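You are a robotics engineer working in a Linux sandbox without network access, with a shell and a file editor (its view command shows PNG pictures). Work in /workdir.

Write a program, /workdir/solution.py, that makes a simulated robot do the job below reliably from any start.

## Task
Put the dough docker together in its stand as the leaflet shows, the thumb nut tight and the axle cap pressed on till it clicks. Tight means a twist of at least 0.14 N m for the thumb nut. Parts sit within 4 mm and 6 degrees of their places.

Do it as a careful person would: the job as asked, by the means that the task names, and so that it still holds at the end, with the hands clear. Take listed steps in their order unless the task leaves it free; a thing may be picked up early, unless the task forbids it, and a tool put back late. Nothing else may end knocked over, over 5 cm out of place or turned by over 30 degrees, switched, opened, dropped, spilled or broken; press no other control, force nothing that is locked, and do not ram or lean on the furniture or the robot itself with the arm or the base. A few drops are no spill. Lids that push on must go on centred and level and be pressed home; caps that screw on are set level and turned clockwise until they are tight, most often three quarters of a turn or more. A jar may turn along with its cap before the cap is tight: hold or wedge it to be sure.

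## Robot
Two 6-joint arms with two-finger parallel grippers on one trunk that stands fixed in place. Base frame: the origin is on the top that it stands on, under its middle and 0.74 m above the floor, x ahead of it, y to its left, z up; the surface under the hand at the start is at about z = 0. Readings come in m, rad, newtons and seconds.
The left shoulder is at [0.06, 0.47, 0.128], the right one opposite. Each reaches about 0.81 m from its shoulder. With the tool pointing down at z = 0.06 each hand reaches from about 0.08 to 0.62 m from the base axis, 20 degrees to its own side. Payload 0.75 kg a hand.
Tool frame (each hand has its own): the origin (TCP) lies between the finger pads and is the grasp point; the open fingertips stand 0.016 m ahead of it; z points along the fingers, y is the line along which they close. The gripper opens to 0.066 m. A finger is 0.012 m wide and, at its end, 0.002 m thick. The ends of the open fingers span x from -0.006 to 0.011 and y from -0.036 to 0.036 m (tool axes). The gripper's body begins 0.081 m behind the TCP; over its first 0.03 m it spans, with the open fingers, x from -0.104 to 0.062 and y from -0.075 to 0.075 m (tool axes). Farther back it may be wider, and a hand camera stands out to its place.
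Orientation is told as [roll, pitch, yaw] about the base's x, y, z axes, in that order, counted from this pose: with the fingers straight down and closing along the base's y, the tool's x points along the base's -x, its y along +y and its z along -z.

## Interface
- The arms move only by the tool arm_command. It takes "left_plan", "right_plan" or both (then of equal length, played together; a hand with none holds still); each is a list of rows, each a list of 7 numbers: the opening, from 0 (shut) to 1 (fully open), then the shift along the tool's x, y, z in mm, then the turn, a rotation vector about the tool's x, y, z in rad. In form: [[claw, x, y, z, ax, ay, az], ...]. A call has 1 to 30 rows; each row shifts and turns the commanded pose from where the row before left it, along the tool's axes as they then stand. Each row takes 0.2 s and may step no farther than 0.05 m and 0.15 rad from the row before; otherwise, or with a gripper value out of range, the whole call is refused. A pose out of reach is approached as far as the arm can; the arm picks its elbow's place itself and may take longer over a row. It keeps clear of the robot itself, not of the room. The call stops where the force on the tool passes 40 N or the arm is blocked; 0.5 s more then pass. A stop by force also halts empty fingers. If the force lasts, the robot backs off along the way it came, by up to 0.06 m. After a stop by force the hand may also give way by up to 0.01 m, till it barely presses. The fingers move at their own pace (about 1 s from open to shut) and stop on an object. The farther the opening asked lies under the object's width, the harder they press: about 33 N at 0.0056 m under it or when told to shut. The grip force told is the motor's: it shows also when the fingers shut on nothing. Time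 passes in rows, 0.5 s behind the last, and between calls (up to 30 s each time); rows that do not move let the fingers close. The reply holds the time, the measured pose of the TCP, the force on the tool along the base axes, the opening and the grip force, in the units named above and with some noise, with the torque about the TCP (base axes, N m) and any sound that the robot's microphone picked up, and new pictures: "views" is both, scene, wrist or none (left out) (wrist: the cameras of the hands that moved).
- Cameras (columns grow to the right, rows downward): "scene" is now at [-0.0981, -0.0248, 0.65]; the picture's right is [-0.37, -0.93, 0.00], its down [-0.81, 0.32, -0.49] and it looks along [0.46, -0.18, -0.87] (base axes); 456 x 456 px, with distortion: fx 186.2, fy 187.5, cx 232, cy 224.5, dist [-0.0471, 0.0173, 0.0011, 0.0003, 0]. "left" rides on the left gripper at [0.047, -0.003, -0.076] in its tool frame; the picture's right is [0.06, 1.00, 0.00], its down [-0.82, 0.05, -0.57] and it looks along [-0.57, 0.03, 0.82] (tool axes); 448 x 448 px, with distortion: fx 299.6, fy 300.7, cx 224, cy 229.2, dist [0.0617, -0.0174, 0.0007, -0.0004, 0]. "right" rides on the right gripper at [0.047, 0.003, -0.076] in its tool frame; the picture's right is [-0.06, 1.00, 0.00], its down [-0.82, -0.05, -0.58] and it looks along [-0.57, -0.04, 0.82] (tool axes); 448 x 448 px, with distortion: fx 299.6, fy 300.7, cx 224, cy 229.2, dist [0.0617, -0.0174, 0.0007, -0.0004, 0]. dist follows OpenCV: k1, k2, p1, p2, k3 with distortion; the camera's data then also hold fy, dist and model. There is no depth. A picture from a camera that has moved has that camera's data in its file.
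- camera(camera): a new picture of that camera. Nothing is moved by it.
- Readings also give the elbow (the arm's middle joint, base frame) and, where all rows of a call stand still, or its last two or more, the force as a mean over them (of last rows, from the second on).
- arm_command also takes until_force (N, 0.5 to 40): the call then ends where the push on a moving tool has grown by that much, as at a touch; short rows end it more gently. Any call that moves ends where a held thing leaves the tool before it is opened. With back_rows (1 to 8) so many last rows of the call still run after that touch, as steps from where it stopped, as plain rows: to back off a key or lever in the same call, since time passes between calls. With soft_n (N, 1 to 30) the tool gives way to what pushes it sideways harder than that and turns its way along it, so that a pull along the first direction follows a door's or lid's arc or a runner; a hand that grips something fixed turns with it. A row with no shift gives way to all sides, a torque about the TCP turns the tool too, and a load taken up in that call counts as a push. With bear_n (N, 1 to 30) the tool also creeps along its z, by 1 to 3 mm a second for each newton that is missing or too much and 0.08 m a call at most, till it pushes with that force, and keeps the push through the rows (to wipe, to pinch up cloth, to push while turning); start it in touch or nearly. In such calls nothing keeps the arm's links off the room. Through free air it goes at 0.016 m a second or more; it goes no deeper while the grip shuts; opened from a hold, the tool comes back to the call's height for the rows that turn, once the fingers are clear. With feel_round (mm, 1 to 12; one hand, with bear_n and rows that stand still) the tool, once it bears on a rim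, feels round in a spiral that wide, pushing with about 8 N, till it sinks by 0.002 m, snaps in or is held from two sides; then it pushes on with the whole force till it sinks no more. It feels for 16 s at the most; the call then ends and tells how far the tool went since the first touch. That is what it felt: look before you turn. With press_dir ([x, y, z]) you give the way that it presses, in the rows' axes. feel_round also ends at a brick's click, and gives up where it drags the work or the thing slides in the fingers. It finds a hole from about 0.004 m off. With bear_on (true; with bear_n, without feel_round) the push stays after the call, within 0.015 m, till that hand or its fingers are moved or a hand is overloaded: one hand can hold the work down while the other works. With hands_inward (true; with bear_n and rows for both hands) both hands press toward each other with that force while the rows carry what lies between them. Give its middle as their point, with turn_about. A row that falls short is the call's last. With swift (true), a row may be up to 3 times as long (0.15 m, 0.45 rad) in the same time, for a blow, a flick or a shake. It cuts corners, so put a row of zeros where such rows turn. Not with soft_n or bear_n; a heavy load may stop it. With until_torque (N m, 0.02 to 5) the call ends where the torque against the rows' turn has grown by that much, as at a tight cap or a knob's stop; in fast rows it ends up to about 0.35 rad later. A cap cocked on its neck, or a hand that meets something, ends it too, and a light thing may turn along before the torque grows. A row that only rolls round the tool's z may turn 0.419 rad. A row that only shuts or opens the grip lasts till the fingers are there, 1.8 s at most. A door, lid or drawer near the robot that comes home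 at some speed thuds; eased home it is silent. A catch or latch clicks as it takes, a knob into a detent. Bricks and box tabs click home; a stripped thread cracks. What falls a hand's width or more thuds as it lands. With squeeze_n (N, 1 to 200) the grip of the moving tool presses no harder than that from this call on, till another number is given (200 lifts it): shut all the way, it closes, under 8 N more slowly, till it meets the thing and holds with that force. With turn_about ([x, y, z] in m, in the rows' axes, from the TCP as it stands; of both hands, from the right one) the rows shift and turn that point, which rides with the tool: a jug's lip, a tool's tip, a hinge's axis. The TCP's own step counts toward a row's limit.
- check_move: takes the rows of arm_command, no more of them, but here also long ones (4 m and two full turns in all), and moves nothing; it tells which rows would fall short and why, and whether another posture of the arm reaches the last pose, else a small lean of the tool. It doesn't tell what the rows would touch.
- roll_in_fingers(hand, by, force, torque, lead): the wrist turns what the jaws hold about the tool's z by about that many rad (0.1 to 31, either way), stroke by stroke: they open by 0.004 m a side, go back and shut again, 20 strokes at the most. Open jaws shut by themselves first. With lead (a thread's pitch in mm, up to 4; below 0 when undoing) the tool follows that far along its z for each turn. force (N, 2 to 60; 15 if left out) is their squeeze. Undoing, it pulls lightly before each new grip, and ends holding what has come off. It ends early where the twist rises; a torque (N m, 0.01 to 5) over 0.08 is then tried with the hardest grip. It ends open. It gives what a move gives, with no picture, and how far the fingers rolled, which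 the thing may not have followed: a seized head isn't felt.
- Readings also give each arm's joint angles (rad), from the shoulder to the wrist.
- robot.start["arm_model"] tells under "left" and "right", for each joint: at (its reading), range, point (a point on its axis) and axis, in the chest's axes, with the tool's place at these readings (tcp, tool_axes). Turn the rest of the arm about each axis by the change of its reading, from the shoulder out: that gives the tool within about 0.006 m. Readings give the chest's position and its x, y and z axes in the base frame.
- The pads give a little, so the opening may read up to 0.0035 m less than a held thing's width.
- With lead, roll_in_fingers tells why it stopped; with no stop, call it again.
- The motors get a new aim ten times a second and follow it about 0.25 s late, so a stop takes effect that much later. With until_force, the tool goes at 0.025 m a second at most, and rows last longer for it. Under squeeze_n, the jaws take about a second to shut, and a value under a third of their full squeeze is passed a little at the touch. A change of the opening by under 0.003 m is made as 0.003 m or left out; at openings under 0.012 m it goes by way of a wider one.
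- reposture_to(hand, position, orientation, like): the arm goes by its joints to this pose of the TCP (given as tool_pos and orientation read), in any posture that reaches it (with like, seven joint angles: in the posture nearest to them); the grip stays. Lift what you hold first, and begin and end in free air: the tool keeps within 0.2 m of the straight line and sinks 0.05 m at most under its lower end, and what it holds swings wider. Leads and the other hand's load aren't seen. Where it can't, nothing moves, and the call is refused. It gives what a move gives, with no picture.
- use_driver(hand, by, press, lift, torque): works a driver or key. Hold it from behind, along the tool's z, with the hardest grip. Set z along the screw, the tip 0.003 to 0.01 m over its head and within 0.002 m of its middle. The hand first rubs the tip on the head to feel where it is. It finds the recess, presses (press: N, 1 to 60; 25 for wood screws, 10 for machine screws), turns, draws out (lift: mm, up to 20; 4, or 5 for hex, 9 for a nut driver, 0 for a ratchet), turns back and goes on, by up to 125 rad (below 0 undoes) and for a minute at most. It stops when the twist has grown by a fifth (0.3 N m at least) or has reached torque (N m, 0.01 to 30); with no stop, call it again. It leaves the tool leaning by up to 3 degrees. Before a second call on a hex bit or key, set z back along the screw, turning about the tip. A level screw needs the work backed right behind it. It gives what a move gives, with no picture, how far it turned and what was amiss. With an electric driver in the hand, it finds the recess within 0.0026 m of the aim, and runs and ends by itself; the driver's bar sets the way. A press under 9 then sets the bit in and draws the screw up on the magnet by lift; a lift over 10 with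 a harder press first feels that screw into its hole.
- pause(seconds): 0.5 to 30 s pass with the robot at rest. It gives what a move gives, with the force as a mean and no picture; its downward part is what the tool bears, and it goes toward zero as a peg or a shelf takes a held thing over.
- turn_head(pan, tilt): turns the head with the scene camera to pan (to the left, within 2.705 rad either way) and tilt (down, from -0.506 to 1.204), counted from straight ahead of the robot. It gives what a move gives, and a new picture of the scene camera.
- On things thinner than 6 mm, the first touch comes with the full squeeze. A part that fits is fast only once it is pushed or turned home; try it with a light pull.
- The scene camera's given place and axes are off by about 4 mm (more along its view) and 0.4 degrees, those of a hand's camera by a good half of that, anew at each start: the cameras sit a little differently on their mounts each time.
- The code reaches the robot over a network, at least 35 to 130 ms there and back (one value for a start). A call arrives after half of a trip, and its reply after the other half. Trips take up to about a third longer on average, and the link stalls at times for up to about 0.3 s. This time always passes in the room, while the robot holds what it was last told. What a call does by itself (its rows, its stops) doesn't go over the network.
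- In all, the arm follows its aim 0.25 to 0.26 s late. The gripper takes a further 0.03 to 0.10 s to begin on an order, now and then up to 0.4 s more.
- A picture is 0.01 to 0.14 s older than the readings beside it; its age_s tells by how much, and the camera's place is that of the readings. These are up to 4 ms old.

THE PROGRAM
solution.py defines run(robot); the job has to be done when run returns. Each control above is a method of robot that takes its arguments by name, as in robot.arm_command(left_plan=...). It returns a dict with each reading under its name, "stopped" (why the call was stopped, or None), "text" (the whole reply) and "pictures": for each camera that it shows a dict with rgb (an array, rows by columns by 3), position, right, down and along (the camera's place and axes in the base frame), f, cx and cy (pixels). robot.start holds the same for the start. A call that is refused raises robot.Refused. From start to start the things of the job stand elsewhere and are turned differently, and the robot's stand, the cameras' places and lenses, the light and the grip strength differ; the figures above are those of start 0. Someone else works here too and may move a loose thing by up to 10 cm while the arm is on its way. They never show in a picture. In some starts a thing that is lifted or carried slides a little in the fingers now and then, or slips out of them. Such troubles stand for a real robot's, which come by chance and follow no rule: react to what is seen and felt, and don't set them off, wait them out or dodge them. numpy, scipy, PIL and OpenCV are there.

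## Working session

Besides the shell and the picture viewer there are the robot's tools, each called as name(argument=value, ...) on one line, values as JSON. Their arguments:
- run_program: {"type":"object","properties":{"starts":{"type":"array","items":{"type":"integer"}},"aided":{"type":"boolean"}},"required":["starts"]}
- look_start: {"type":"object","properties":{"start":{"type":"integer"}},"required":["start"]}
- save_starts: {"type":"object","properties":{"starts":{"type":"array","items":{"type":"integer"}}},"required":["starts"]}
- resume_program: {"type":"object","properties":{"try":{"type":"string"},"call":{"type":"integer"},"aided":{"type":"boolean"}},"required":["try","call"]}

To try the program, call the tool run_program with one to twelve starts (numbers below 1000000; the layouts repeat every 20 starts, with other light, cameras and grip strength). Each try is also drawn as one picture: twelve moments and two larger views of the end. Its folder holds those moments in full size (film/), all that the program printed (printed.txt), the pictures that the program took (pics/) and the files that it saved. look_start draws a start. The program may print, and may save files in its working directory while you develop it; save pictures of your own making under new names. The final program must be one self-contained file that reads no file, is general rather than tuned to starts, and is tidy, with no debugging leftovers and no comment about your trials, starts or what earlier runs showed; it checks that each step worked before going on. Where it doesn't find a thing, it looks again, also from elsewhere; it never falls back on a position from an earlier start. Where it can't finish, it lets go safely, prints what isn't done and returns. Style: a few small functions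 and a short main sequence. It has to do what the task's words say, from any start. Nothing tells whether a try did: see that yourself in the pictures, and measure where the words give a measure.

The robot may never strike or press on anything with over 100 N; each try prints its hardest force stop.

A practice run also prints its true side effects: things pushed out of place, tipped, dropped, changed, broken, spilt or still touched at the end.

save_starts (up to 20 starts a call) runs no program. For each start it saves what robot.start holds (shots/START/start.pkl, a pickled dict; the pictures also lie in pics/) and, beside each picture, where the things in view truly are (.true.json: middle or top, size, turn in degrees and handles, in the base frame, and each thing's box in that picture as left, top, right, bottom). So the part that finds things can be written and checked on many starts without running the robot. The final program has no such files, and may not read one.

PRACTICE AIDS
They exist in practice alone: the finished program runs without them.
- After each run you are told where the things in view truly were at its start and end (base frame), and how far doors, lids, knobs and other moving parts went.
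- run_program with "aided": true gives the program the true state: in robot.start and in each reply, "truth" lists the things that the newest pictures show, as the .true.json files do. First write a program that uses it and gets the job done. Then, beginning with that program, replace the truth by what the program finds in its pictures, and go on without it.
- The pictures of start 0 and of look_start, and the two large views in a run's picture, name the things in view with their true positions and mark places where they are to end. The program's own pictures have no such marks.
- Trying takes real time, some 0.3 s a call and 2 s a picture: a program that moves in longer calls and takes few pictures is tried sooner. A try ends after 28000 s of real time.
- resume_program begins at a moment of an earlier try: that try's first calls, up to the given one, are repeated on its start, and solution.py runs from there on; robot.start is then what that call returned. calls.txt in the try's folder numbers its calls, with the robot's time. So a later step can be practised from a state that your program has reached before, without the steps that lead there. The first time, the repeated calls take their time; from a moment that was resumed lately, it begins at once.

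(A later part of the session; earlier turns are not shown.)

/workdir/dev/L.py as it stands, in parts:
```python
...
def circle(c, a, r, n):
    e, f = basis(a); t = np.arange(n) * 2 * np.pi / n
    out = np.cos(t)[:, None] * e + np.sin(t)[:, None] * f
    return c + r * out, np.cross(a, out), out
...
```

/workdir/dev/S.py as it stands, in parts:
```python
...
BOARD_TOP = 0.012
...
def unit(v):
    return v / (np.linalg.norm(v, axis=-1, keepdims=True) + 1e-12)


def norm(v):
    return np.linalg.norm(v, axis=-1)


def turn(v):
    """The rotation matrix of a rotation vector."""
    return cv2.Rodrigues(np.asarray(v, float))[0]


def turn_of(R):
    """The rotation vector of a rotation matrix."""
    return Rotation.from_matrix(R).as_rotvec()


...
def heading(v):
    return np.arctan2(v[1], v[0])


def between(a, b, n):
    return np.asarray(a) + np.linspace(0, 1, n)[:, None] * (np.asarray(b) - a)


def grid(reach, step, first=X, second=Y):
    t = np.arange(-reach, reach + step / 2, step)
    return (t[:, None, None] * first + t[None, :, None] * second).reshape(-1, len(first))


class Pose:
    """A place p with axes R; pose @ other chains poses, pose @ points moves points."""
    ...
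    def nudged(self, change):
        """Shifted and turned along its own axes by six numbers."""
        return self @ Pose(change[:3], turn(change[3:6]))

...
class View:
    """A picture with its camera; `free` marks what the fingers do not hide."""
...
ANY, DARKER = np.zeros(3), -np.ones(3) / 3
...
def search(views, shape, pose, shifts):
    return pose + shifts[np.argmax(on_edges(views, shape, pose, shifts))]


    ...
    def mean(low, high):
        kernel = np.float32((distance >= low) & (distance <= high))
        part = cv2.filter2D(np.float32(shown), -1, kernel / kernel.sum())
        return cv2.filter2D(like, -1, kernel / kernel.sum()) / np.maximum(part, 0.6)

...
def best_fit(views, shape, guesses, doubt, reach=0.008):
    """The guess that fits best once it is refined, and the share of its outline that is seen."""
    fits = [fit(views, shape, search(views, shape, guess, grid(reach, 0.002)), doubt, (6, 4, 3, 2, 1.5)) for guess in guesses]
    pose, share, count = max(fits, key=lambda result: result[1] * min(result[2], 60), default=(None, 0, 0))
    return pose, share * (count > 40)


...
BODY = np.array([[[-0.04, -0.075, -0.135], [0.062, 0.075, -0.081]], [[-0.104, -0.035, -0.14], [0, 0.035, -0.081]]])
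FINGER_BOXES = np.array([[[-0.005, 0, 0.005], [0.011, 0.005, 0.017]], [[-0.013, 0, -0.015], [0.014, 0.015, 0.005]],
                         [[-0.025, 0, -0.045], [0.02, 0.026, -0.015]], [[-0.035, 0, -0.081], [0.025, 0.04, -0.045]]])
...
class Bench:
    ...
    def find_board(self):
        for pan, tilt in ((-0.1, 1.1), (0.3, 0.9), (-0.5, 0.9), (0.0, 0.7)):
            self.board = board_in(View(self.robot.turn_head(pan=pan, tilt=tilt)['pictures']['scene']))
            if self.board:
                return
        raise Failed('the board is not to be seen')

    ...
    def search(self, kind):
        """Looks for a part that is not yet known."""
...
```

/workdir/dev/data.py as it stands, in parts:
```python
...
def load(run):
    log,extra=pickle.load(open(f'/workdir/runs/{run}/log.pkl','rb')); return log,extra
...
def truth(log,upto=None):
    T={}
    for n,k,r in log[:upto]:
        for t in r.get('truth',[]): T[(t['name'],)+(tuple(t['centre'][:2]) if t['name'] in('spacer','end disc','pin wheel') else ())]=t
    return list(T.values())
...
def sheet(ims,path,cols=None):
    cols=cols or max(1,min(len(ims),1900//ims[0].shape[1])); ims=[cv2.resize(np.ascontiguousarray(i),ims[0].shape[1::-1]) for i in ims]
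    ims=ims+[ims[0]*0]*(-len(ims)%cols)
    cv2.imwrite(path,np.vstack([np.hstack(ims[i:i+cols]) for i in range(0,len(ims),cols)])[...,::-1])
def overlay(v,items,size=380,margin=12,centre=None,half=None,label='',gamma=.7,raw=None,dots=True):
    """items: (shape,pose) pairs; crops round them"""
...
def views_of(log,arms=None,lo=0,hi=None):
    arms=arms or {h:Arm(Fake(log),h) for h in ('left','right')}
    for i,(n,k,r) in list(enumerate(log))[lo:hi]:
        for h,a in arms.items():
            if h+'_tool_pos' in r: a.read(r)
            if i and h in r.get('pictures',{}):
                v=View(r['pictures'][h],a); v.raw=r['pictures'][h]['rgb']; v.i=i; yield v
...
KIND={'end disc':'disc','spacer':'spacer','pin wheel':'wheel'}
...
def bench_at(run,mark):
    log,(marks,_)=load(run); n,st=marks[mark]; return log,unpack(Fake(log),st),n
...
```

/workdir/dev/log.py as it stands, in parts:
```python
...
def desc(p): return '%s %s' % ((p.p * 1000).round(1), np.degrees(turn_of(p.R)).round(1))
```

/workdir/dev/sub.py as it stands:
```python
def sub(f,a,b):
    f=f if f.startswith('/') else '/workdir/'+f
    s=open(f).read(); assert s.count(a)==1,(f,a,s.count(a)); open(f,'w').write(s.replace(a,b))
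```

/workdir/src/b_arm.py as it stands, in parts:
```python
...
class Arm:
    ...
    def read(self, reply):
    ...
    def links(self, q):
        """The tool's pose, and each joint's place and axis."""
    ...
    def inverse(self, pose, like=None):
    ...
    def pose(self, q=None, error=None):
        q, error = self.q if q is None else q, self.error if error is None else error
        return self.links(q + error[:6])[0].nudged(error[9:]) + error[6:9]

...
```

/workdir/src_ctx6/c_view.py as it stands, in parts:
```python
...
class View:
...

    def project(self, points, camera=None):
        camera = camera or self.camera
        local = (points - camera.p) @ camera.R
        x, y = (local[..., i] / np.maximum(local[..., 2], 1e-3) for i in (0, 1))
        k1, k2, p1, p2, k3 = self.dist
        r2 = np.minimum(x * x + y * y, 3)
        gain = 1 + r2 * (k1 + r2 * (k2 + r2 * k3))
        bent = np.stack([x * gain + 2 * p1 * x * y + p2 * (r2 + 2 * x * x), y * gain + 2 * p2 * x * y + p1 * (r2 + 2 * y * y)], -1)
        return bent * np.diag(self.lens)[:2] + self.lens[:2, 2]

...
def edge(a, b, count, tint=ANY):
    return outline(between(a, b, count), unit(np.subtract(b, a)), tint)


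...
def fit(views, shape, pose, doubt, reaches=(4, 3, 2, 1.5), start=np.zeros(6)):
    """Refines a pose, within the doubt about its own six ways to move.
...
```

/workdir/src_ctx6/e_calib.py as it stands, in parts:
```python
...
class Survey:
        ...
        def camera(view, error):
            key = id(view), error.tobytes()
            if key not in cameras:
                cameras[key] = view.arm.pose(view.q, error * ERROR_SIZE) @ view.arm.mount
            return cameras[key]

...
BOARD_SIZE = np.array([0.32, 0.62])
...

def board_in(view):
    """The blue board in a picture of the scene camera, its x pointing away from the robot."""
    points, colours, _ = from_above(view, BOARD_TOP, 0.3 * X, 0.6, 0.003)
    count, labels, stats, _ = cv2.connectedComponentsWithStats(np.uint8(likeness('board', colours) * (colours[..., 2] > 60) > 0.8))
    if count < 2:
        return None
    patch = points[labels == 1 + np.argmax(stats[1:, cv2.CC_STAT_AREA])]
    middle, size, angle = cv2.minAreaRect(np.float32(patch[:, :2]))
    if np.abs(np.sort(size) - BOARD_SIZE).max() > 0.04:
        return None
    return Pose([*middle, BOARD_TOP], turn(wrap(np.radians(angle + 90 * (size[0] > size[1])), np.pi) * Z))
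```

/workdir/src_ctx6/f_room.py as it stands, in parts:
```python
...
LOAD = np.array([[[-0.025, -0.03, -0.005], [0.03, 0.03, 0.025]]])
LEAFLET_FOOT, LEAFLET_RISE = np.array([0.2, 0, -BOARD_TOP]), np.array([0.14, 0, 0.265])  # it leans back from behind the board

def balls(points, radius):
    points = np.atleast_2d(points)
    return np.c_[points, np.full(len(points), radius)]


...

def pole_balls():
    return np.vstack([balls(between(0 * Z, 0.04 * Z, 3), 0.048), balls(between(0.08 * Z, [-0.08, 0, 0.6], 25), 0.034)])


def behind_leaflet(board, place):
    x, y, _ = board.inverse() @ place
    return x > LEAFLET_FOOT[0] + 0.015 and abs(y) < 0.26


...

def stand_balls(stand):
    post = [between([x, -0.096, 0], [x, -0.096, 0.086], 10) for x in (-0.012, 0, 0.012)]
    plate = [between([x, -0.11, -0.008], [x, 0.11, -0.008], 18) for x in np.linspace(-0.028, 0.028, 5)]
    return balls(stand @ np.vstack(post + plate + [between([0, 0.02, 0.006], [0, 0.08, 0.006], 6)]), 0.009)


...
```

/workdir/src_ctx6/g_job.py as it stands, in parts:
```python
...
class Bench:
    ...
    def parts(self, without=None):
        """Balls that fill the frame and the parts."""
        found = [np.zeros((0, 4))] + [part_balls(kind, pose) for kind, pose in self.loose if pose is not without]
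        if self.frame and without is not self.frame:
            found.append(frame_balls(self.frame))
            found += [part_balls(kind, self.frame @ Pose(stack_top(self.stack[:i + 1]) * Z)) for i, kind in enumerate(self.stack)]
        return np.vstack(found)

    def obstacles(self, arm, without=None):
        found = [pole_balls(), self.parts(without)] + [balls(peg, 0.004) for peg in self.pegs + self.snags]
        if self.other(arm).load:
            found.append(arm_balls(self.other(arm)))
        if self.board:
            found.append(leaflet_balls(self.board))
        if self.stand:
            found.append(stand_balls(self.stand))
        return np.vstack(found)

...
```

View /workdir/tmp/o.png

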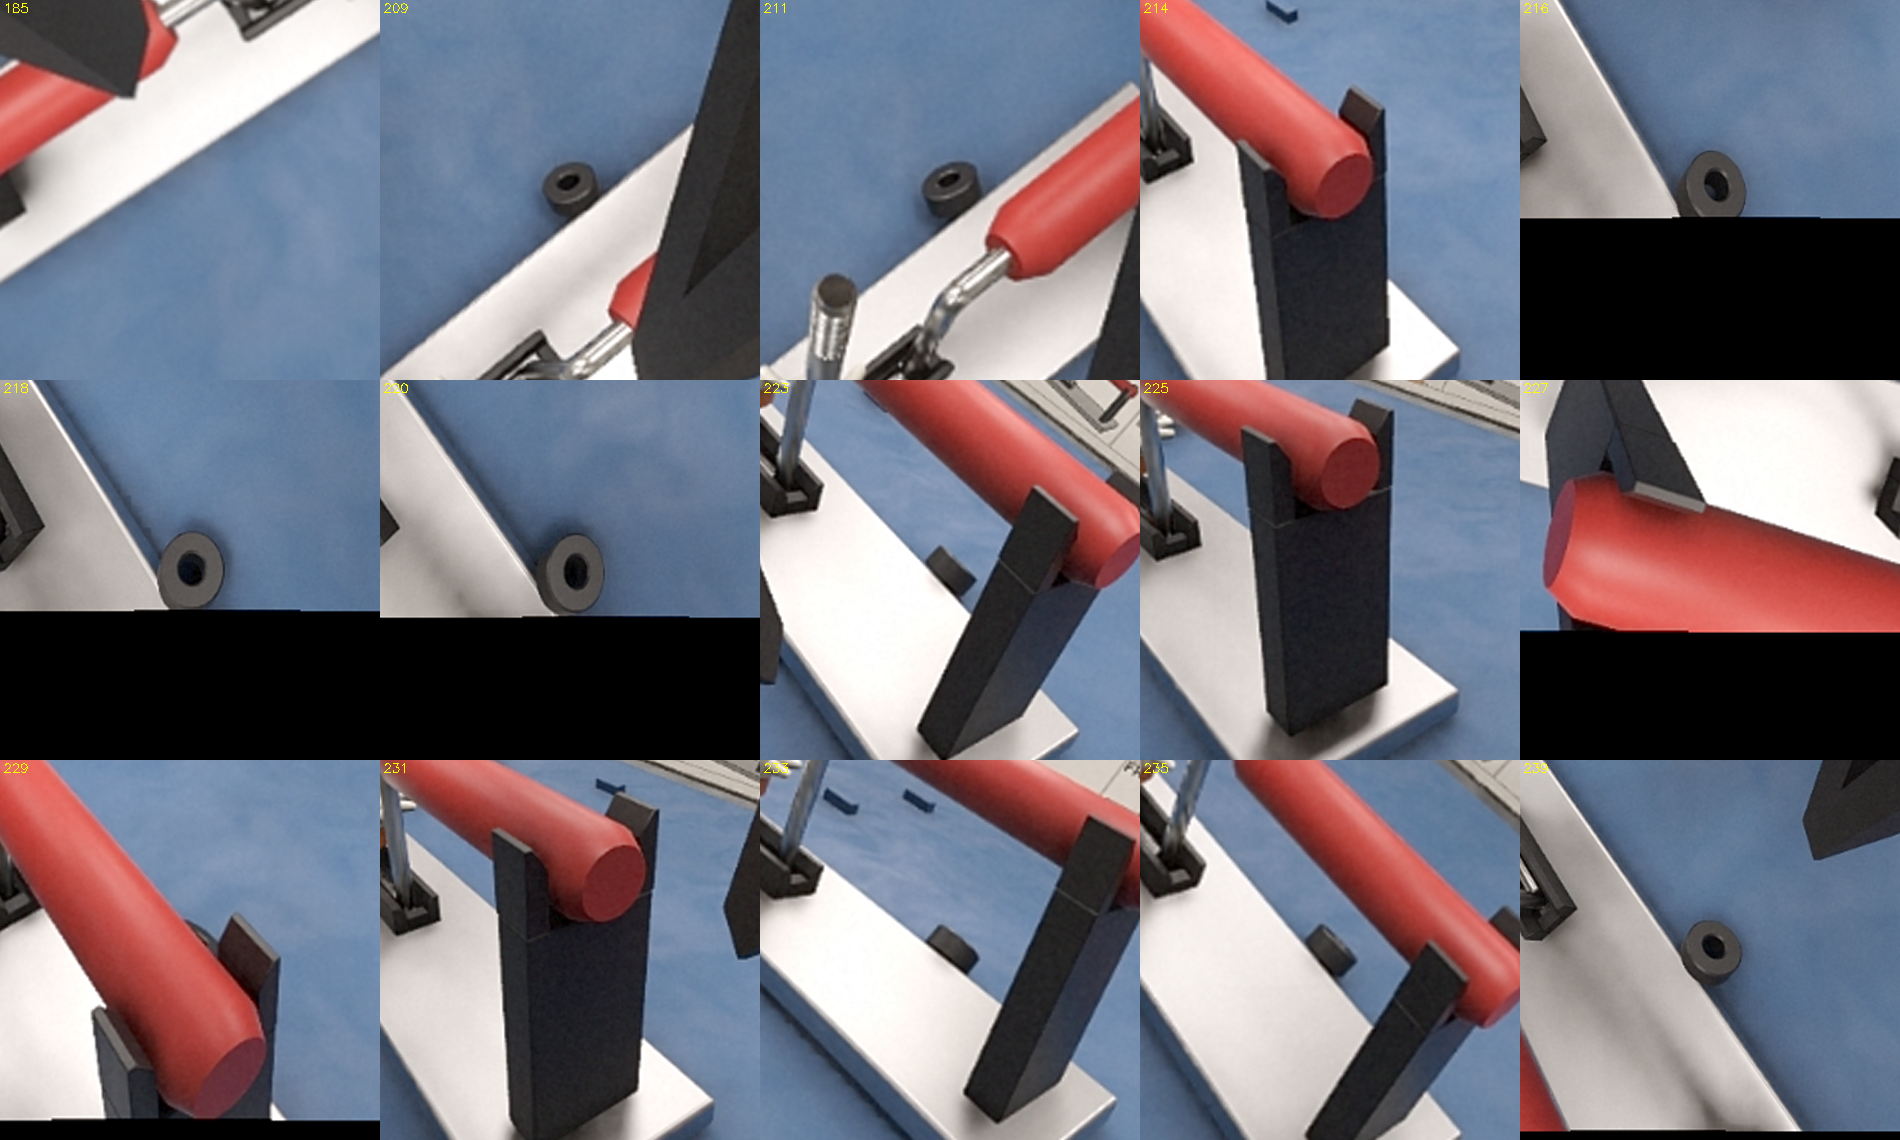

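```bash
cd /workdir; grep -n -B3 -A3 "stopped\|would meet" runs/026_start62/printed.txt runs/026_start71/printed.txt | cut -c1-230 | head -40; cat > tmp/f62.py <<'E'
import sys; sys.path.insert(0,'dev')
from data import *
log,b,n=bench_at('026_start62','ring1')
print(desc(b.board))
for i in range(1301,1308):
    nme,k,r=log[i]
    for a in b.arms: a.read(r)
    print(i,list(k),[len(v) for v in k.values()],[(a.pose().p.round(3),a.q.round(2)) for a in b.arms],r['right_ft_force'])
print(log[1305][2]['stopped'])
E
python3 tmp/f62.py
```

```text
runs/026_start62/printed.txt-53- locate wheel [  75. -137.   24.] [  77.2 -147.1   18.2] [-18.3  27.8 102.3] share 0.23 colour 0.87 3
runs/026_start62/printed.txt-54- locate wheel [ 425. -114.   24.] [ 452.7 -138.8   26.1] [-7.7 73.  -9.3] share 0.36 colour 0.99 3
runs/026_start62/printed.txt-55- locate wheel [ 193. -462.   24.] [ 187.4 -455.3   26. ] [-29.7  25.4 138.2] share 0.15 colour 0.98 3
runs/026_start62/printed.txt:56:  [349] right hand out of reach, approached as far as the arm can: row 10 (row 10: the arm would meet the robot's body; short by 0.007 m and 0.035 rad)
runs/026_start62/printed.txt-57- locate wheel [ 177. -407.   24.] [ 165.  -385.3   25.7] [-89.8  -2.  151.4] share 0.20 colour 1.00 3
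runs/026_start62/printed.txt-58- locate wheel [ 427. -318.   24.] [ 436.5 -313.8   24.1] [-62.5   0.6 168.3] share 0.21 colour 1.00 3
runs/026_start62/printed.txt-59- locate wheel [ 309. -386.   24.] [ 313.5 -389.5   27.8] [ 12.9  26.5 -97.9] share 0.17 colour 1.00 3
--
runs/026_start62/printed.txt-83- locate wheel [ 439. -260.   24.] [ 434.3 -267.5   24. ] [-79.8  16.2 122.3] share 0.26 colour 0.95 3
runs/026_start62/printed.txt-84- locate wheel [ 193. -464.   24.] [ 188.5 -460.7   28.5] [-42.8  50.7  87.4] share 0.19 colour 1.00 3
runs/026_start62/printed.txt-85- locate wheel [ 257. -378.   24.] [ 275.5 -371.7   25.4] [-27.1  22.6  86. ] share 0.20 colour 1.00 3
runs/026_start62/printed.txt:86:  [567] right hand out of reach, approached as far as the arm can: row 4 (row 4: the arm would meet the robot's body; short by 0.007 m and 0.052 rad)
runs/026_start62/printed.txt:87:  [568] right hand out of reach, approached as far as the arm can: row 1 (row 1: the arm would meet the robot's body; short by 0.009 m and 0.052 rad)
runs/026_start62/printed.txt:88:  [570] right hand out of reach, approached as far as the arm can: row 2 (row 2: the arm would meet the robot's body; short by 0.006 m and 0.035 rad)
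runs/026_start62/printed.txt-89-  [571] right hand out of reach, approached as far as the arm can: row 9 (row 9: joint 1 at its end (1 is at the shoulder); short by 0.008 m and 0.035 rad)
runs/026_start62/printed.txt-90- locate wheel [ 163. -391.   24.] [ 152.3 -379.9   25.5] [-64.1  12.3 131.9] share 0.24 colour 1.00 3
runs/026_start62/printed.txt-91- locate wheel [  71. -347.   24.] [  66.5 -338.4   25.7] [ 99.7  36.2 -98.7] share 0.24 colour 1.00 3
runs/026_start62/printed.txt-92- locate wheel [ -29. -397.   24.] [ -40.9 -394.3   21.4] [  33.    14.4 -120.2] share 0.21 colour 1.00 3
runs/026_start62/printed.txt:93:  [594] right hand out of reach, approached as far as the arm can: row 13 (row 13: the arm would meet the robot's body; short by 0.001 m and 0.105 rad)
runs/026_start62/printed.txt-94- locate wheel [  -3. -565.   24.] [  -2.2 -577.3   34.9] [ 43.6  45.4 -82.5] share 0.18 colour 0.49 3
runs/026_start62/printed.txt-95- locate wheel [ 441. -280.   24.] [ 439.2 -295.4   24.6] [-31.4   7.8 129. ] share 0.23 colour 0.90 3
runs/026_start62/printed.txt-96- locate wheel [ 591. -474.   24.] [ 600.8 -475.6   28.3] [  67.3   21.4 -119.6] share 0.21 colour 1.00 3
--
runs/026_start62/printed.txt-121- locate wheel [ 439. -284.   24.] [ 437.7 -283.9   25.7] [-45.4  25.8 140. ] share 0.17 colour 1.00 3
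runs/026_start62/printed.txt-122- locate wheel [ 157. -376.   24.] [ 153.4 -377.2   26.5] [-35.5  18.4 143.3] share 0.23 colour 1.00 3
runs/026_start62/printed.txt-123- locate wheel [ -67. -391.   24.] [ -57.9 -381.1   44.5] [ -9.7  60.6 -11.6] share 0.19 colour 0.97 3
runs/026_start62/printed.txt:124:  [824] right hand out of reach, approached as far as the arm can: row 3 (row 3: the arm would meet the robot's body; short by 0.008 m and 0.07 rad)
runs/026_start62/printed.txt:125:  [825] right hand out of reach, approached as far as the arm can: row 1 (row 1: the arm would meet the robot's body; short by 0.008 m and 0.07 rad)
runs/026_start62/printed.txt-126- locate wheel [  65. -349.   24.] [  63.  -346.5   25.8] [0.  0.  2.5] share 0.16 colour 0.99 3
runs/026_start62/printed.txt:127:  [837] right hand out of reach, approached as far as the arm can: row 12 (row 12: the arm would meet the robot's body; short by 0.004 m and 0.052 rad)
runs/026_start62/printed.txt-128- locate wheel [ -41. -395.   24.] [ -44.4 -383.9   24.5] [-46.1  43.   68.5] share 0.23 colour 1.00 3
runs/026_start62/printed.txt-129-Trouble: a wheel is not to be seen
runs/026_start62/printed.txt-130-  tip [-0.8  2.8 -1.9] 0.68
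--
runs/026_start62/printed.txt-162- locate wheel [156.  25.  24.] [161.   19.5  18.6] [-7.  77.8  5.3] share 0.23 colour 1.00 3
runs/026_start62/printed.txt-163- locate wheel [ 87. 186.  24.] [ 82.2 179.5  25. ] [  0.    0.  -14.4] share 0.16 colour 1.00 3
runs/026_start62/printed.txt-164- locate wheel [141. 294.  24.] [142.1 290.4  17.9] [  0.    0.  -17.8] share 0.09 colour 1.00 3
runs/026_start62/printed.txt:165:  [1115] left hand out of reach, approached as far as the arm can: row 19 (row 19: the arm would meet the robot's body; short by 0.005 m and 0.105 rad)
runs/026_start62/printed.txt-166- locate wheel [68.  9. 24.] [87.1 14.4 16.6] [-29.2  82.7  40. ] share 0.19 colour 1.00 3
runs/026_start62/printed.txt-167- locate wheel [158. -77.  24.] [188.2 -83.2  18.7] [-7.5 85.9 -3.6] share 0.17 colour 1.00 3
[269.9 -49.5  12. ] [0.  0.  0.5]
1301 ['right_plan', 'views'] [1, 5] [(array([0.26 , 0.402, 0.258]), array([-0.32, -0.5 ,  1.95, -0.  ,  1.66,  0.01])), (array([ 0.216, -0.506,  0.132]), array([ 0.09, -0.4 ,  2.36, -0.33,  1.54,  0.48]))] [3.8, 1.8, -0.4]
1302 ['right_plan'] [17] [(array([0.26 , 0.402, 0.258]), array([-0.32, -0.5 ,  1.95, -0.  ,  1.66,  0.01])), (array([ 0.186, -0.576,  0.131]), array([-0.91, -0.38,  2.35,  0.08,  1.54, -0.55]))] [-2.9, 4.6, -3.0]
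1303 ['right_plan', 'views'] [1, 5] [(array([0.26 , 0.402, 0.258]), array([-0.32, -0.5 ,  1.95, -0.  ,  1.66,  0.01])), (array([ 0.186, -0.576,  0.131]), array([-0.91, -0.38,  2.35,  0.08,  1.54, -0.55]))] [-2.7, 5.7, -3.4]
1304 ['right_plan'] [30] [(array([0.26 , 0.402, 0.258]), array([-0.32, -0.5 ,  1.95, -0.  ,  1.66,  0.01])), (array([ 0.14 , -0.422,  0.128]), array([ 1.08, -0.45,  2.5 , -0.34,  1.71,  1.63]))] [11.6, 17.4, 2.2]
1305 ['right_plan'] [7] [(array([0.26 , 0.402, 0.258]), array([-0.32, -0.5 ,  1.95, -0.  ,  1.66,  0.01])), (array([ 0.131, -0.405,  0.133]), array([ 1.42, -0.46,  2.5 , -0.41,  1.74,  2.03]))] [-2.0, 8.6, 7.2]
1306 ['right_plan'] [2] [(array([0.26 , 0.402, 0.258]), array([-0.32, -0.5 ,  1.95, -0.  ,  1.66,  0.01])), (array([ 0.131, -0.405,  0.133]), array([ 1.42, -0.46,  2.5 , -0.41,  1.74,  2.03]))] [-1.0, 1.7, 2.2]
1307 ['right_plan'] [14] [(array([0.26 , 0.402, 0.258]), array([-0.32, -0.5 ,  1.95, -0.  ,  1.66,  0.01])), (array([ 0.189, -0.039,  0.25 ]), array([1.18, 0.08, 1.49, 0.2 , 1.27, 2.33]))] [-4.6, -8.9, -3.4]
stopped in row 7 (right hand): the force on the tool passed its limit at 40 N (the readings are from after the stop); the commanded pose is now the measured one
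```

```bash
cd /workdir; cat > tmp/own.py <<'E'
import sys; sys.path.insert(0,'dev')
from data import *
def own(arm,q,gap):
    tool,places=arm.pose(q),arm.links(q)[1]
    finger=FINGER_BOXES+gap/2*Y; boxes=np.vstack([BODY,finger,np.sort(finger*[1,-1,1],axis=1)])
    out=[]
    for P in (between(arm.shoulder*[1,1,0],arm.shoulder,6),between(places[1],places[1]+.7*(places[2]-places[1]),8)):
        local=(tool.inverse()@P)[:,None]; out.append(norm(local-np.clip(local,boxes[:,0],boxes[:,1])).min())
    return np.array(out)
for run in sys.argv[1:]:
    log,b,n=bench_at(run,'survey'); R=[]
    for i,(nme,k,r) in enumerate(log):
        for a in b.arms:
            if a.name+'_plan' in k:
                a.read(r); o=own(a,a.q,a.gap); R.append(o)
                import re
                m=re.search(r'row (\d+) \(row \d+: the arm would meet.*',r['text'])
                if m and int(m.group(1))>=len(k[a.name+'_plan'])-1 or r['stopped'] and 'force' in r['stopped']: print('  ',i,o.round(3),a.q.round(2),(m and m.group(0)[-35:]) or 'force')
    print(run,np.percentile(R,[0,1,5],axis=0).T.round(3).tolist())
E
python3 tmp/own.py 026_start{62,71,63,64,69,70} 025_start{43,40,54}
```

```text
   1279 [0.048 0.048] [ 0.75 -0.41  2.49 -0.25  1.71  1.47] dy; short by 0.003 m and 0.052 rad)
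   1305 [0.049 0.049] [ 1.42 -0.46  2.5  -0.41  1.74  2.03] force
026_start62 [[0.032, 0.042, 0.053], [0.023, 0.031, 0.048]]
   654 [0.057 0.042] [-1.49 -1.02  2.42 -0.17  1.94 -0.98] ody; short by 0.01 m and 0.052 rad)
026_start71 [[0.02, 0.043, 0.064], [0.02, 0.036, 0.056]]
026_start63 [[0.107, 0.12, 0.194], [0.107, 0.12, 0.178]]
026_start64 [[0.073, 0.106, 0.124], [0.073, 0.106, 0.117]]
026_start69 [[0.105, 0.111, 0.162], [0.105, 0.111, 0.157]]
026_start70 [[0.107, 0.112, 0.164], [0.107, 0.113, 0.16]]
025_start43 [[0.107, 0.121, 0.2], [0.107, 0.119, 0.185]]
   84 [0.29  0.265] [ 1.21 -0.03  2.02 -0.94  1.    0.28] force
   127 [0.287 0.263] [ 1.21 -0.03  2.03 -0.95  1.    0.28] force
025_start40 [[0.104, 0.115, 0.175], [0.104, 0.115, 0.172]]
025_start54 [[0.106, 0.111, 0.173], [0.106, 0.111, 0.172]]
```

```bash
cd /workdir; cat > tmp/ed.py <<'E'
import sys; sys.path.insert(0,'dev')
from sub import sub
sub('src/c_view.py','''    def project(self, points, camera=None):''','''    def without(self, things):
        """The same picture, with what some balls cover marked as hidden."""
        view, depths = copy(self), (things[:, :3] - self.camera.p) @ self.camera.R[:, 2]
        view.free = self.free.copy()
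        for pixel, radius, depth in zip(self.project(things[:, :3]), things[:, 3], depths):
            if depth > 0.05 and np.abs(pixel).max() < 999:
                cv2.circle(view.free, (round(pixel[0]), round(pixel[1])), round(self.lens[0, 0] * radius / depth), 0, -1)
        return view

    def project(self, points, camera=None):''')
sub('src/f_room.py','''def pole_balls():
    return np.vstack([balls(between(0 * Z, 0.04 * Z, 3), 0.048), balls(between(0.08 * Z, [-0.08, 0, 0.6], 25), 0.034)])
''','''def trunk_balls(arms):
    """The head's pole and the feet of the arms."""
    feet = [balls(between(arm.shoulder * [1, 1, 0], arm.shoulder + 0.03 * Z, 6), 0.06) for arm in arms]
    return np.vstack(feet + [balls(between(0 * Z, 0.04 * Z, 3), 0.048), balls(between(0.08 * Z, [-0.08, 0, 0.6], 25), 0.034)])


def in_the_way(things, place, eye):
    """Whether any of some balls stands between a place and an eye."""
    sight, offsets = unit(eye - place), things[:, :3] - place
    return np.any((offsets @ sight > 0.03) & (norm(np.cross(offsets, sight)) < things[:, 3] + 0.008))
''')
sub('src/f_room.py','np.array([0.2, 0, -BOARD_TOP])','np.array([0.195, 0, -BOARD_TOP])')
sub('src/f_room.py','return x > LEAFLET_FOOT[0] + 0.015 and abs(y) < 0.26','return x > LEAFLET_FOOT[0] + 0.007 and abs(y) < 0.235')
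sub('src/e_calib.py','''def board_in(view):''','''def board_shape(eye):
    corners = np.c_[BOARD_SIZE / 2 * [[1, -1], [1, 1], [-1, 1], [-1, -1], [1, -1]], np.zeros(5)]
    rows = [edge(0.97 * a + 0.03 * b, 0.03 * a + 0.97 * b, 30, (0.7, 0, -0.7)) for a, b in zip(corners, corners[1:])]
    return np.vstack([side - BOARD_TOP * np.eye(9)[2] * (np.cross(side[0, 3:6], Z) @ (eye - side[0, :3]) > 0) for side in rows])


def board_in(view):''')
sub('src/g_job.py','found = [pole_balls(), self.parts(without)]','found = [trunk_balls(self.arms), self.parts(without)]')
E
python3 tmp/ed.py; dev/mk.sh dev/log.py dev/full.py; cat > tmp/bd.py <<'E'
import sys; sys.path.insert(0,'dev')
from data import *
for run in sys.argv[1:]:
    log,b,n=bench_at(run,'survey'); V=list(views_of(log,{'left':b.left,'right':b.right},0,n+1))
    T=truth(log,n); tb=[t for t in T if 'board' in t['name']][0]; lf=[t for t in T if 'leaflet' in t['name']][0]
    R=[np.array(t['centre']) for t in T if t['name'] in KIND]; off=np.mean([min((p.p-r for r in R),key=norm) for k,p in b.loose],0)
    t0=time.time(); g=search(V,board_shape,b.board,grid(.024,.003)); p,s,c=fit(V,board_shape,g,[.004,.004,0,0,0,.02],(8,6,4,3,2))
    print(run,((b.board.p-tb['centre']-off)*1000).round(1)[:2],((p.p-tb['centre']-off)*1000).round(1)[:2],np.degrees(heading(p.R[:,0])).round(2),round(s,2),c,'leaflet',np.round(np.subtract(lf['centre'],tb['centre']),3),[np.round(np.subtract(t['centre'],tb['centre']),3) for t in T if 'cap' in t['name']],round(time.time()-t0,1))
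E
python3 tmp/bd.py 026_start{61,62,63,64,65,66,67,68,69,70,71,73} 025_start{40,43,52}
```

```text
1825 solution.pyTraceback (most recent call last):
  File "/workdir/tmp/bd.py", line 5, in <module>
    T=truth(log,n); tb=[t for t in T if 'board' in t['name']][0]; lf=[t for t in T if 'leaflet' in t['name']][0]
                                                                     ~~~~~~~~~~~~~~~~~~~~~~~~~~~~~~~~~~~~~~~~^^^
IndexError: list index out of range
```

```bash
cd /workdir; sed -i 's/T=truth(log,n);/T=truth(log,n); TT=truth(log);/; s/lf=\[t for t in T if/lf=[t for t in TT if/' tmp/bd.py; python3 tmp/bd.py 026_start{61,62,63,64,65,66,67,68,69,70,71,73} 025_start{40,43,52}
```

```text
026_start61 [-1.4  2.4] [ 1.1 -1.5] -0.08 0.48 350 leaflet [0.285 0.    0.119] [array([ 0.136, -0.263,  0.007])] 0.2
026_start62 [ 8.8 -2.9] [ 1. -1.] 0.4 0.53 379 leaflet [0.28  0.016 0.119] [array([ 0.146, -0.246,  0.007])] 0.2
026_start63 [-4.9  3.8] [ 0.7 -0.4] -0.42 0.73 502 leaflet [ 0.276 -0.003  0.119] [array([ 0.211, -0.267, -0.005])] 0.2
026_start64 [9.9 6.4] [ 0.5 -0.1] 0.01 0.75 518 leaflet [0.288 0.113 0.119] [array([ 0.135, -0.275,  0.007])] 0.2
026_start65 [-0.8  6.7] [ 0.9 -1.2] -0.1 0.56 409 leaflet [ 0.286 -0.012  0.119] [array([ 0.051, -0.305,  0.007])] 0.2
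026_start66 [4.1 0.7] [ 0.3 -0.6] -0.19 0.63 454 leaflet [0.29  0.    0.119] [array([ 0.19 , -0.217, -0.004])] 0.2
026_start67 [-0.8 -2.6] [ 1.2 -0.1] -0.29 0.62 452 leaflet [ 0.293 -0.022  0.119] [array([ 0.118, -0.288,  0.007])] 0.2
026_start68 [ 3.1 -2.2] [ 1.2 -1.6] -0.29 0.45 324 leaflet [0.283 0.016 0.119] [array([ 0.11 , -0.364, -0.005])] 0.2
026_start69 [0.4 0.2] [ 0.7 -0. ] -0.09 0.58 423 leaflet [0.284 0.036 0.119] [array([ 0.094, -0.345, -0.005])] 0.2
026_start70 [-2.8  1.1] [ 0.7 -1.4] -0.49 0.48 346 leaflet [0.29  0.    0.119] [array([ 0.185, -0.167, -0.004])] 0.2
026_start71 [ 2.8 -1.5] [ 0.5 -0.1] 0.08 0.63 457 leaflet [ 0.283 -0.034  0.119] [array([ 0.125, -0.308,  0.007])] 0.2
026_start73 [-5.5  0.9] [ 1.1 -1.1] -0.36 0.52 382 leaflet [ 0.286 -0.009  0.119] [array([ 0.048, -0.247,  0.007])] 0.2
025_start40 [-7.  0.] [ 0.7 -0.9] 0.39 0.56 397 leaflet [0.289 0.003 0.119] [array([ 0.148, -0.267,  0.007])] 0.2
025_start43 [ 1. -1.] [ 1.  -1.2] -0.52 0.55 377 leaflet [ 0.276 -0.002  0.119] [array([ 0.211, -0.267, -0.005])] 0.2
025_start52 [ 5.7 -2.7] [0.1 0.2] 0.29 0.59 413 leaflet [0.282 0.044 0.119] [array([ 0.111, -0.277,  0.007])] 0.2
```

```bash
cd /workdir; cat > tmp/lf.py <<'E'
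import sys; sys.path.insert(0,'dev')
from data import *
ims=[]
for run in sys.argv[1:]:
    log,b,n=bench_at(run,'survey'); lf=[t for t in truth(log) if 'leaflet' in t['name']][0]
    print(run,lf['centre'],lf['yaw'],lf['size'])
    r=[r for nme,k,r in log if nme=='turn_head'][0]; v=View(r['pictures']['scene']); v.raw=r['pictures']['scene']['rgb']
    L=Pose(np.r_[lf['centre'][:2],0],turn(np.radians(lf['yaw']+90)*Z))
    C=np.array([[-.0965,-.21,0],[-.0965,.21,0],[.045,.21,.265],[.045,-.21,.265],[-.0965,-.21,0]])
    sh=lambda eye:np.vstack([edge(a,c,12) for a,c in zip(C,C[1:])])
    ims.append(overlay(v,[(sh,L)],size=630,half=110,label=run,gamma=1.3))
sheet(ims,'tmp/o.png',3)
E
python3 tmp/lf.py 026_start{61,63,64,66,69,71}
```

```text
026_start61 [0.54, -0.05, 0.133] -91.0 [0.42, 0.193, 0.265]
026_start63 [0.581, -0.103, 0.133] -89.0 [0.42, 0.193, 0.265]
026_start64 [0.593, 0.013, 0.133] -91.0 [0.42, 0.193, 0.265]
026_start66 [0.545, -0.05, 0.133] -90.0 [0.42, 0.193, 0.265]
026_start69 [0.539, -0.014, 0.133] -90.0 [0.42, 0.193, 0.265]
026_start71 [0.538, -0.084, 0.133] -91.0 [0.42, 0.193, 0.265]
```

View /workdir/tmp/o.png

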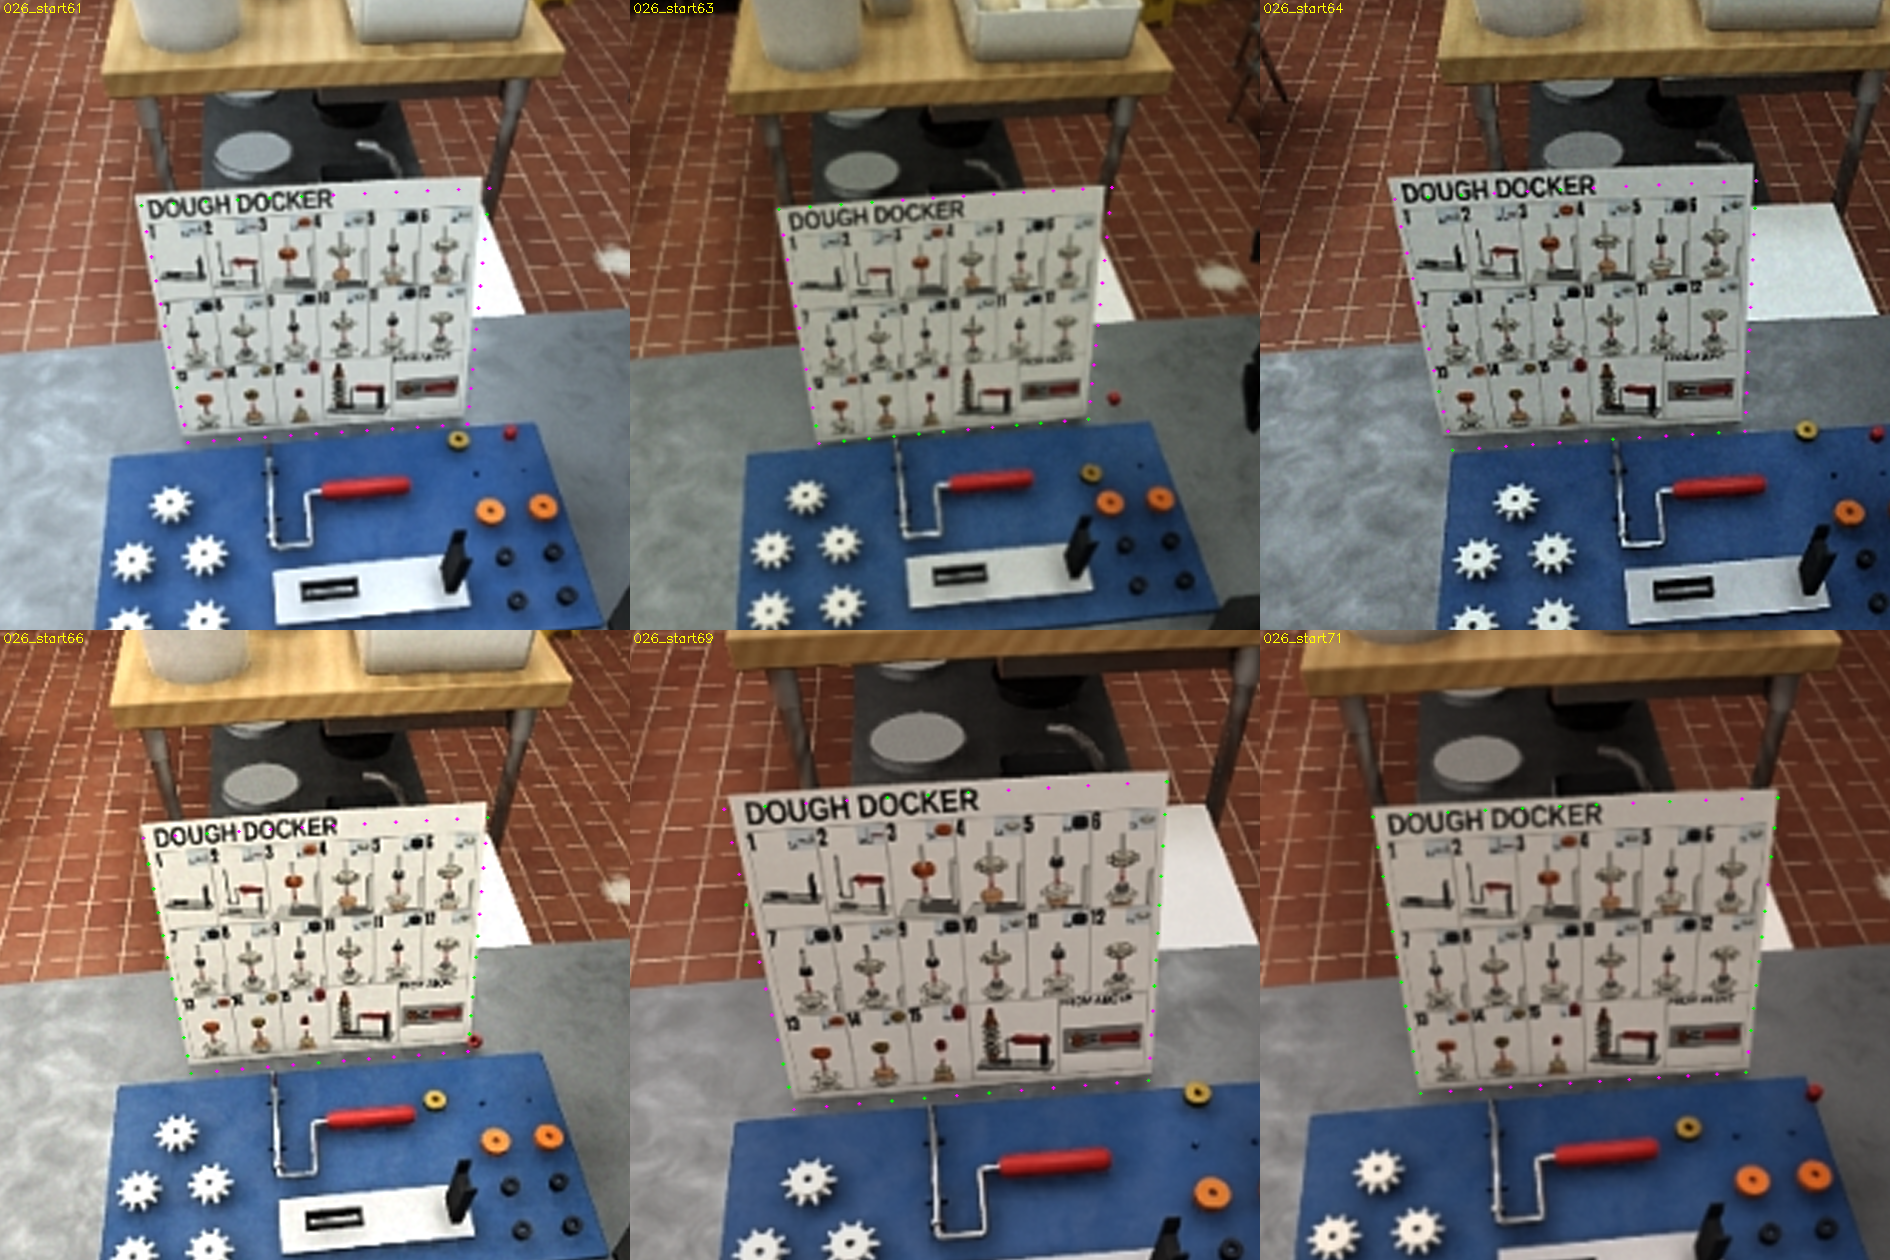

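```bash
cd /workdir; cat > tmp/ed.py <<'E'
import sys; sys.path.insert(0,'dev')
from sub import sub
s=open('/workdir/src/e_calib.py').read()
s+='''

# The leaflet leans back from its foot, which lies along its y through its origin.
LEAFLET_HALF, LEAFLET_RISE = 0.21 * Y, np.array([0.142, 0, 0.265])


def leaflet_shape(eye):
    corners = [LEAFLET_HALF, -LEAFLET_HALF, LEAFLET_RISE - LEAFLET_HALF, LEAFLET_RISE + LEAFLET_HALF, LEAFLET_HALF]
    return np.vstack([edge(a, b, 24, DARKER) for a, b in zip(corners, corners[1:])])


def leaflet_in(view, board):
    """The leaflet, which stands somewhere behind the board, in a picture of the scene camera."""
    guesses = [board.nudged([BOARD_SIZE[0] / 2 + 0.05, 0, -BOARD_TOP, 0, 0, yaw]) for yaw in np.linspace(-0.06, 0.06, 5)]
    guesses = [search([view], leaflet_shape, guess, grid(1, 0.02, 0.05 * X, 0.2 * Y)) for guess in guesses]
    pose, share = best_fit([view], leaflet_shape, guesses, [0.004, 0.004, 0.004, 0.005, 0.005, 0.02], 0.002)
    return pose if share > 0.5 else None
'''
open('/workdir/src/e_calib.py','w').write(s)
sub('src/f_room.py','''LEAFLET_FOOT, LEAFLET_RISE = np.array([0.195, 0, -BOARD_TOP]), np.array([0.14, 0, 0.265])  # it leans back from behind the board
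''','')
s=open('/workdir/src/f_room.py').read(); a=s.index('def behind_leaflet'); b=s.index('def stand_balls')
s=s[:a]+'''def behind_leaflet(leaflet, place):
    x, y, _ = leaflet.inverse() @ place
    return x > 0.004 and abs(y) < LEAFLET_HALF[1] + 0.2 * x


def leaflet_balls(leaflet):
    lines = [(share * LEAFLET_RISE, min(0.07 * share, 0.012)) for share in np.linspace(0, 1, 22) ** 1.3]
    return np.vstack([balls(leaflet @ between(line - LEAFLET_HALF, line + LEAFLET_HALF, 28 if size > 0.01 else 56), size)
                      for line, size in lines])


'''+s[b:]
open('/workdir/src/f_room.py','w').write(s)
E
python3 tmp/ed.py; dev/mk.sh dev/log.py dev/full.py; cat > tmp/lf.py <<'E'
import sys; sys.path.insert(0,'dev')
from data import *
for run in sys.argv[1:]:
    run=run.split('/')[-1]
    try: log,_=load(run)
    except Exception: continue
    TT=truth(log); lf=[t for t in TT if 'leaflet' in t['name']]; tb=[t for t in TT if 'board' in t['name']]
    r=[r for nme,k,r in log if nme=='turn_head']
    if not (r and lf and tb): continue
    v=View(r[0]['pictures']['scene']); lf,tb=lf[0],tb[0]
    t0=time.time(); board=board_in(v); 
    b2,s,c=fit([v],board_shape,board,[.004,.004,0.004,0.005,0.005,.02],(4,3,2,1.5))
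    L=leaflet_in(v,b2)
    if not L: print(run,'NONE'); continue
    L0=Pose(np.r_[lf['centre'][:2],0],turn(np.radians(lf['yaw']+90)*Z))@Pose([-.0965,0,0])
    rel=b2.inverse()@L; s2=fit([v],leaflet_shape,L,[1e-4]*6,(1.5,))[1]
    print(run,'board',((board.p-tb['centre'])*1000).round(0),((b2.p-tb['centre'])*1000).round(0),round(s,2),'rel err',((rel.p+np.r_[tb['centre'][:2],.012]-L0.p)*1000).round(1),'abs',((L.p-L0.p)*1000).round(1),np.degrees(turn_of(rel.R)).round(1),lf['yaw']+90,round(s2,2),round(time.time()-t0,1))
E
python3 tmp/lf.py runs/026* runs/025* runs/024* runs/018* runs/019*
```

```text
1842 solution.py
026_start61 board [ 6.  3. -2.] [8. 6. 0.] 0.96 rel err [ 0.8 -0.6  6.8] abs [9.  6.  8.5] [ 0.  -0.1 -0.7] -1.0 0.86 0.9
026_start62 board [15.  1. -2.] [15.  2.  2.] 0.96 rel err [2.2 1.2 7.7] abs [16.8  4.5 11.4] [-0.  -0.1  0.1] 0.0 0.8 0.9
026_start63 board [-0.  1. -2.] [ 7.  2. -9.] 0.97 rel err [0.6 0.7 5.4] abs [ 7.5  3.1 -2. ] [-0.  -0.   1.5] 1.0 0.92 0.8
026_start64 board [10.  6. -2.] [9. 8. 6.] 0.94 rel err [15.7 10.2  0.9] abs [25.5 17.   8. ] [-0.1  0.  -3.3] -1.0 0.58 0.8
026_start65 board [ 3.  6. -2.] [4. 7. 2.] 0.95 rel err [1.9 0.9 7.8] abs [ 6.2  7.3 11.7] [-0.  -0.1  1.6] 2.0 0.78 0.8
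026_start66 board [ 8. -1. -2.] [ 8. -0.  4.] 0.98 rel err [1.4 0.3 6.6] abs [ 9.3  0.  11.9] [-0.  -0.   0.2] 0.0 0.89 0.8
026_start67 board [-0. -4. -2.] [ 3. -4. -1.] 0.94 rel err [-0.1  0.5  7.2] abs [ 3.3 -3.4  7.1] [-0.  -0.  -0.1] 0.0 0.93 0.8
026_start68 board [ 1. -3. -2.] [ 7. -2. -4.] 0.99 rel err [ 1.  -0.2  6.5] abs [ 8.5 -3.8  4.1] [ 0. -0. -2.] -2.0 0.89 0.8
026_start69 board [ 3. -1. -2.] [ 6. -1. -1.] 0.98 rel err [1.2 0.  6.4] abs [ 7.9 -1.9  6.5] [ 0.  -0.  -0.2] 0.0 0.88 0.8
026_start70 board [ 3. -0. -2.] [ 4.  0. -1.] 0.97 rel err [1.7 0.6 6.7] abs [6.2 1.9 7.5] [-0.  -0.   0.1] 0.0 0.88 0.8
026_start71 board [-2. -1. -2.] [ 1.  0. -0.] 0.96 rel err [0.9 0.5 7. ] abs [1.8 0.7 7.5] [-0.1 -0.  -1.3] -1.0 0.91 0.9
026_start73 board [-3. -0. -2.] [ 3.  1. -5.] 0.99 rel err [1.  1.  5.8] abs [3.9 2.8 1.8] [-0.2  0.  -2.1] -2.0 0.9 0.8
025_start40 board [-0.  3. -2.] [ 4.  3. -2.] 0.94 rel err [0.7 1.3 7.4] abs [4.9 4.1 6.2] [-0.1 -0.1  0.4] 1.0 0.91 0.8
025_start43 board [ 5. -4. -2.] [ 9. -2. -2.] 0.98 rel err [ 1.4 -0.3  5.5] abs [ 9.9 -3.   4.6] [-0.  -0.   1.4] 1.0 0.92 0.8
025_start46 board [-0. -1. -2.] [1. 0. 4.] 0.98 rel err [0.9 0.7 6.5] abs [ 2.1  1.6 12. ] [-0.  -0.  -0.2] 0.0 0.88 0.8
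025_start49 board [-1.  5. -2.] [ 3.  5. -3.] 0.98 rel err [ 1.7 -0.1  6.1] abs [4.2 4.5 3.9] [ 0.1  0.  -0.3] 0.0 0.88 0.8
025_start50 board [-5.  7. -2.] [-0.  8. -2.] 0.93 rel err [ 0.  -0.8  6.1] abs [-0.5  8.1  5.2] [ 0.1 -0.  -0.5] 0.0 0.88 0.8
025_start52 board [ 2. -0. -2.] [ 6. -0. -2.] 0.98 rel err [1.4 0.  6.1] abs [7.  0.6 5.3] [ 0.1 -0.1  2.7] 2.0 0.89 0.8
025_start54 board [ 3.  3. -2.] [ 9.  2. -7.] 0.98 rel err [ 2.3 -0.   4.6] abs [11.4  2.3 -1.1] [ 0.1 -0.  -0.8] -1.0 0.89 0.8
025_start56 board [11. -4. -2.] [11. -3.  2.] 0.96 rel err [ 1.9 -0.1  7.8] abs [12.8 -1.9 12. ] [ 0.  -0.1 -0.7] -1.0 0.83 0.8
024_start1 board [ 7. -1. -2.] [10. -1. -2.] 0.96 rel err [ 0.7 -0.8  7.2] abs [11.1 -3.1  6.3] [ 0.  -0.1 -0.7] -1.0 0.9 0.8
024_start10 board [-2.  6. -2.] [1. 6. 2.] 0.98 rel err [0.8 0.4 6.4] abs [1.5 5.4 9.4] [-0.1 -0.  -0.8] 0.0 0.89 0.8
024_start3 board [-1.  4. -2.] [ 3.  6. -0.] 0.96 rel err [0.9 1.4 6.2] abs [3.8 7.8 7.1] [-0.1 -0.   0.3] 1.0 0.83 0.8
024_start6 board [-1.  1. -2.] [ 2. -0. -2.] 0.98 rel err [0.7 0.4 6.3] abs [2.5 0.1 5.2] [-0.  -0.  -0.1] 0.0 0.86 0.8
024_start9 board [ 3. -0. -2.] [1. 2. 8.] 0.96 rel err [2.  0.3 7.2] abs [ 2.5  3.  16.2] [ 0.  -0.  -0.3] 0.0 0.89 0.8
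018_start20 board [19.  5. -2.] [15.  7.  9.] 0.93 rel err [14.6  7.1  3.6] abs [29.6 13.3 14.9] [-0.1 -0.  -1.3] 1.0 0.54 0.8
018_start22 board [ 3.  4. -2.] [ 6.  5. -3.] 0.98 rel err [1.8 0.  6.2] abs [8.3 3.5 5.2] [ 0.  -0.  -0.4] 0.0 0.86 0.8
018_start24 board [10. -4. -2.] [14. -2.  1.] 0.95 rel err [5.4 2.6 5.3] abs [19.1  0.8  7.5] [ 0.1 -0.  -1. ] -1.0 0.6 0.8
018_start25 board [ 4. -3. -2.] [ 8. -2. -4.] 0.95 rel err [ 2.2 -0.4  6. ] abs [ 9.9 -2.   3.9] [ 0.1 -0.1  2.4] 2.0 0.86 0.8
018_start31 board [11. -7. -2.] [15. -7. -4.] 0.96 rel err [ 1.3 -0.3  7.4] abs [16.3 -8.5  4.7] [ 0.  -0.1 -0.8] -1.0 0.91 0.8
019_start22 board [ 4.  5. -2.] [ 7.  5. -2.] 0.96 rel err [ 2.3 -0.   5.9] abs [9.  3.6 5. ] [ 0.  -0.  -0.4] 0.0 0.88 0.8
019_start26 board [15.  8. -2.] [13.  9.  5.] 0.99 rel err [1.7 2.1 8.6] abs [15.1 10.1 15.7] [-0.1 -0.1 -1. ] 0.0 0.75 0.8
019_start29 board [ 3.  2. -2.] [3. 3. 3.] 0.96 rel err [2.6 0.6 6. ] abs [ 5.4  3.9 10.9] [ 0.  -0.  -0.2] 0.0 0.84 0.9
019_start34 board [-1. -6. -2.] [ 2. -6.  1.] 0.97 rel err [-1.   1.1  6.9] abs [ 1.2 -5.4  8.7] [-0.1 -0.  -1.3] -1.0 0.9 0.8
```

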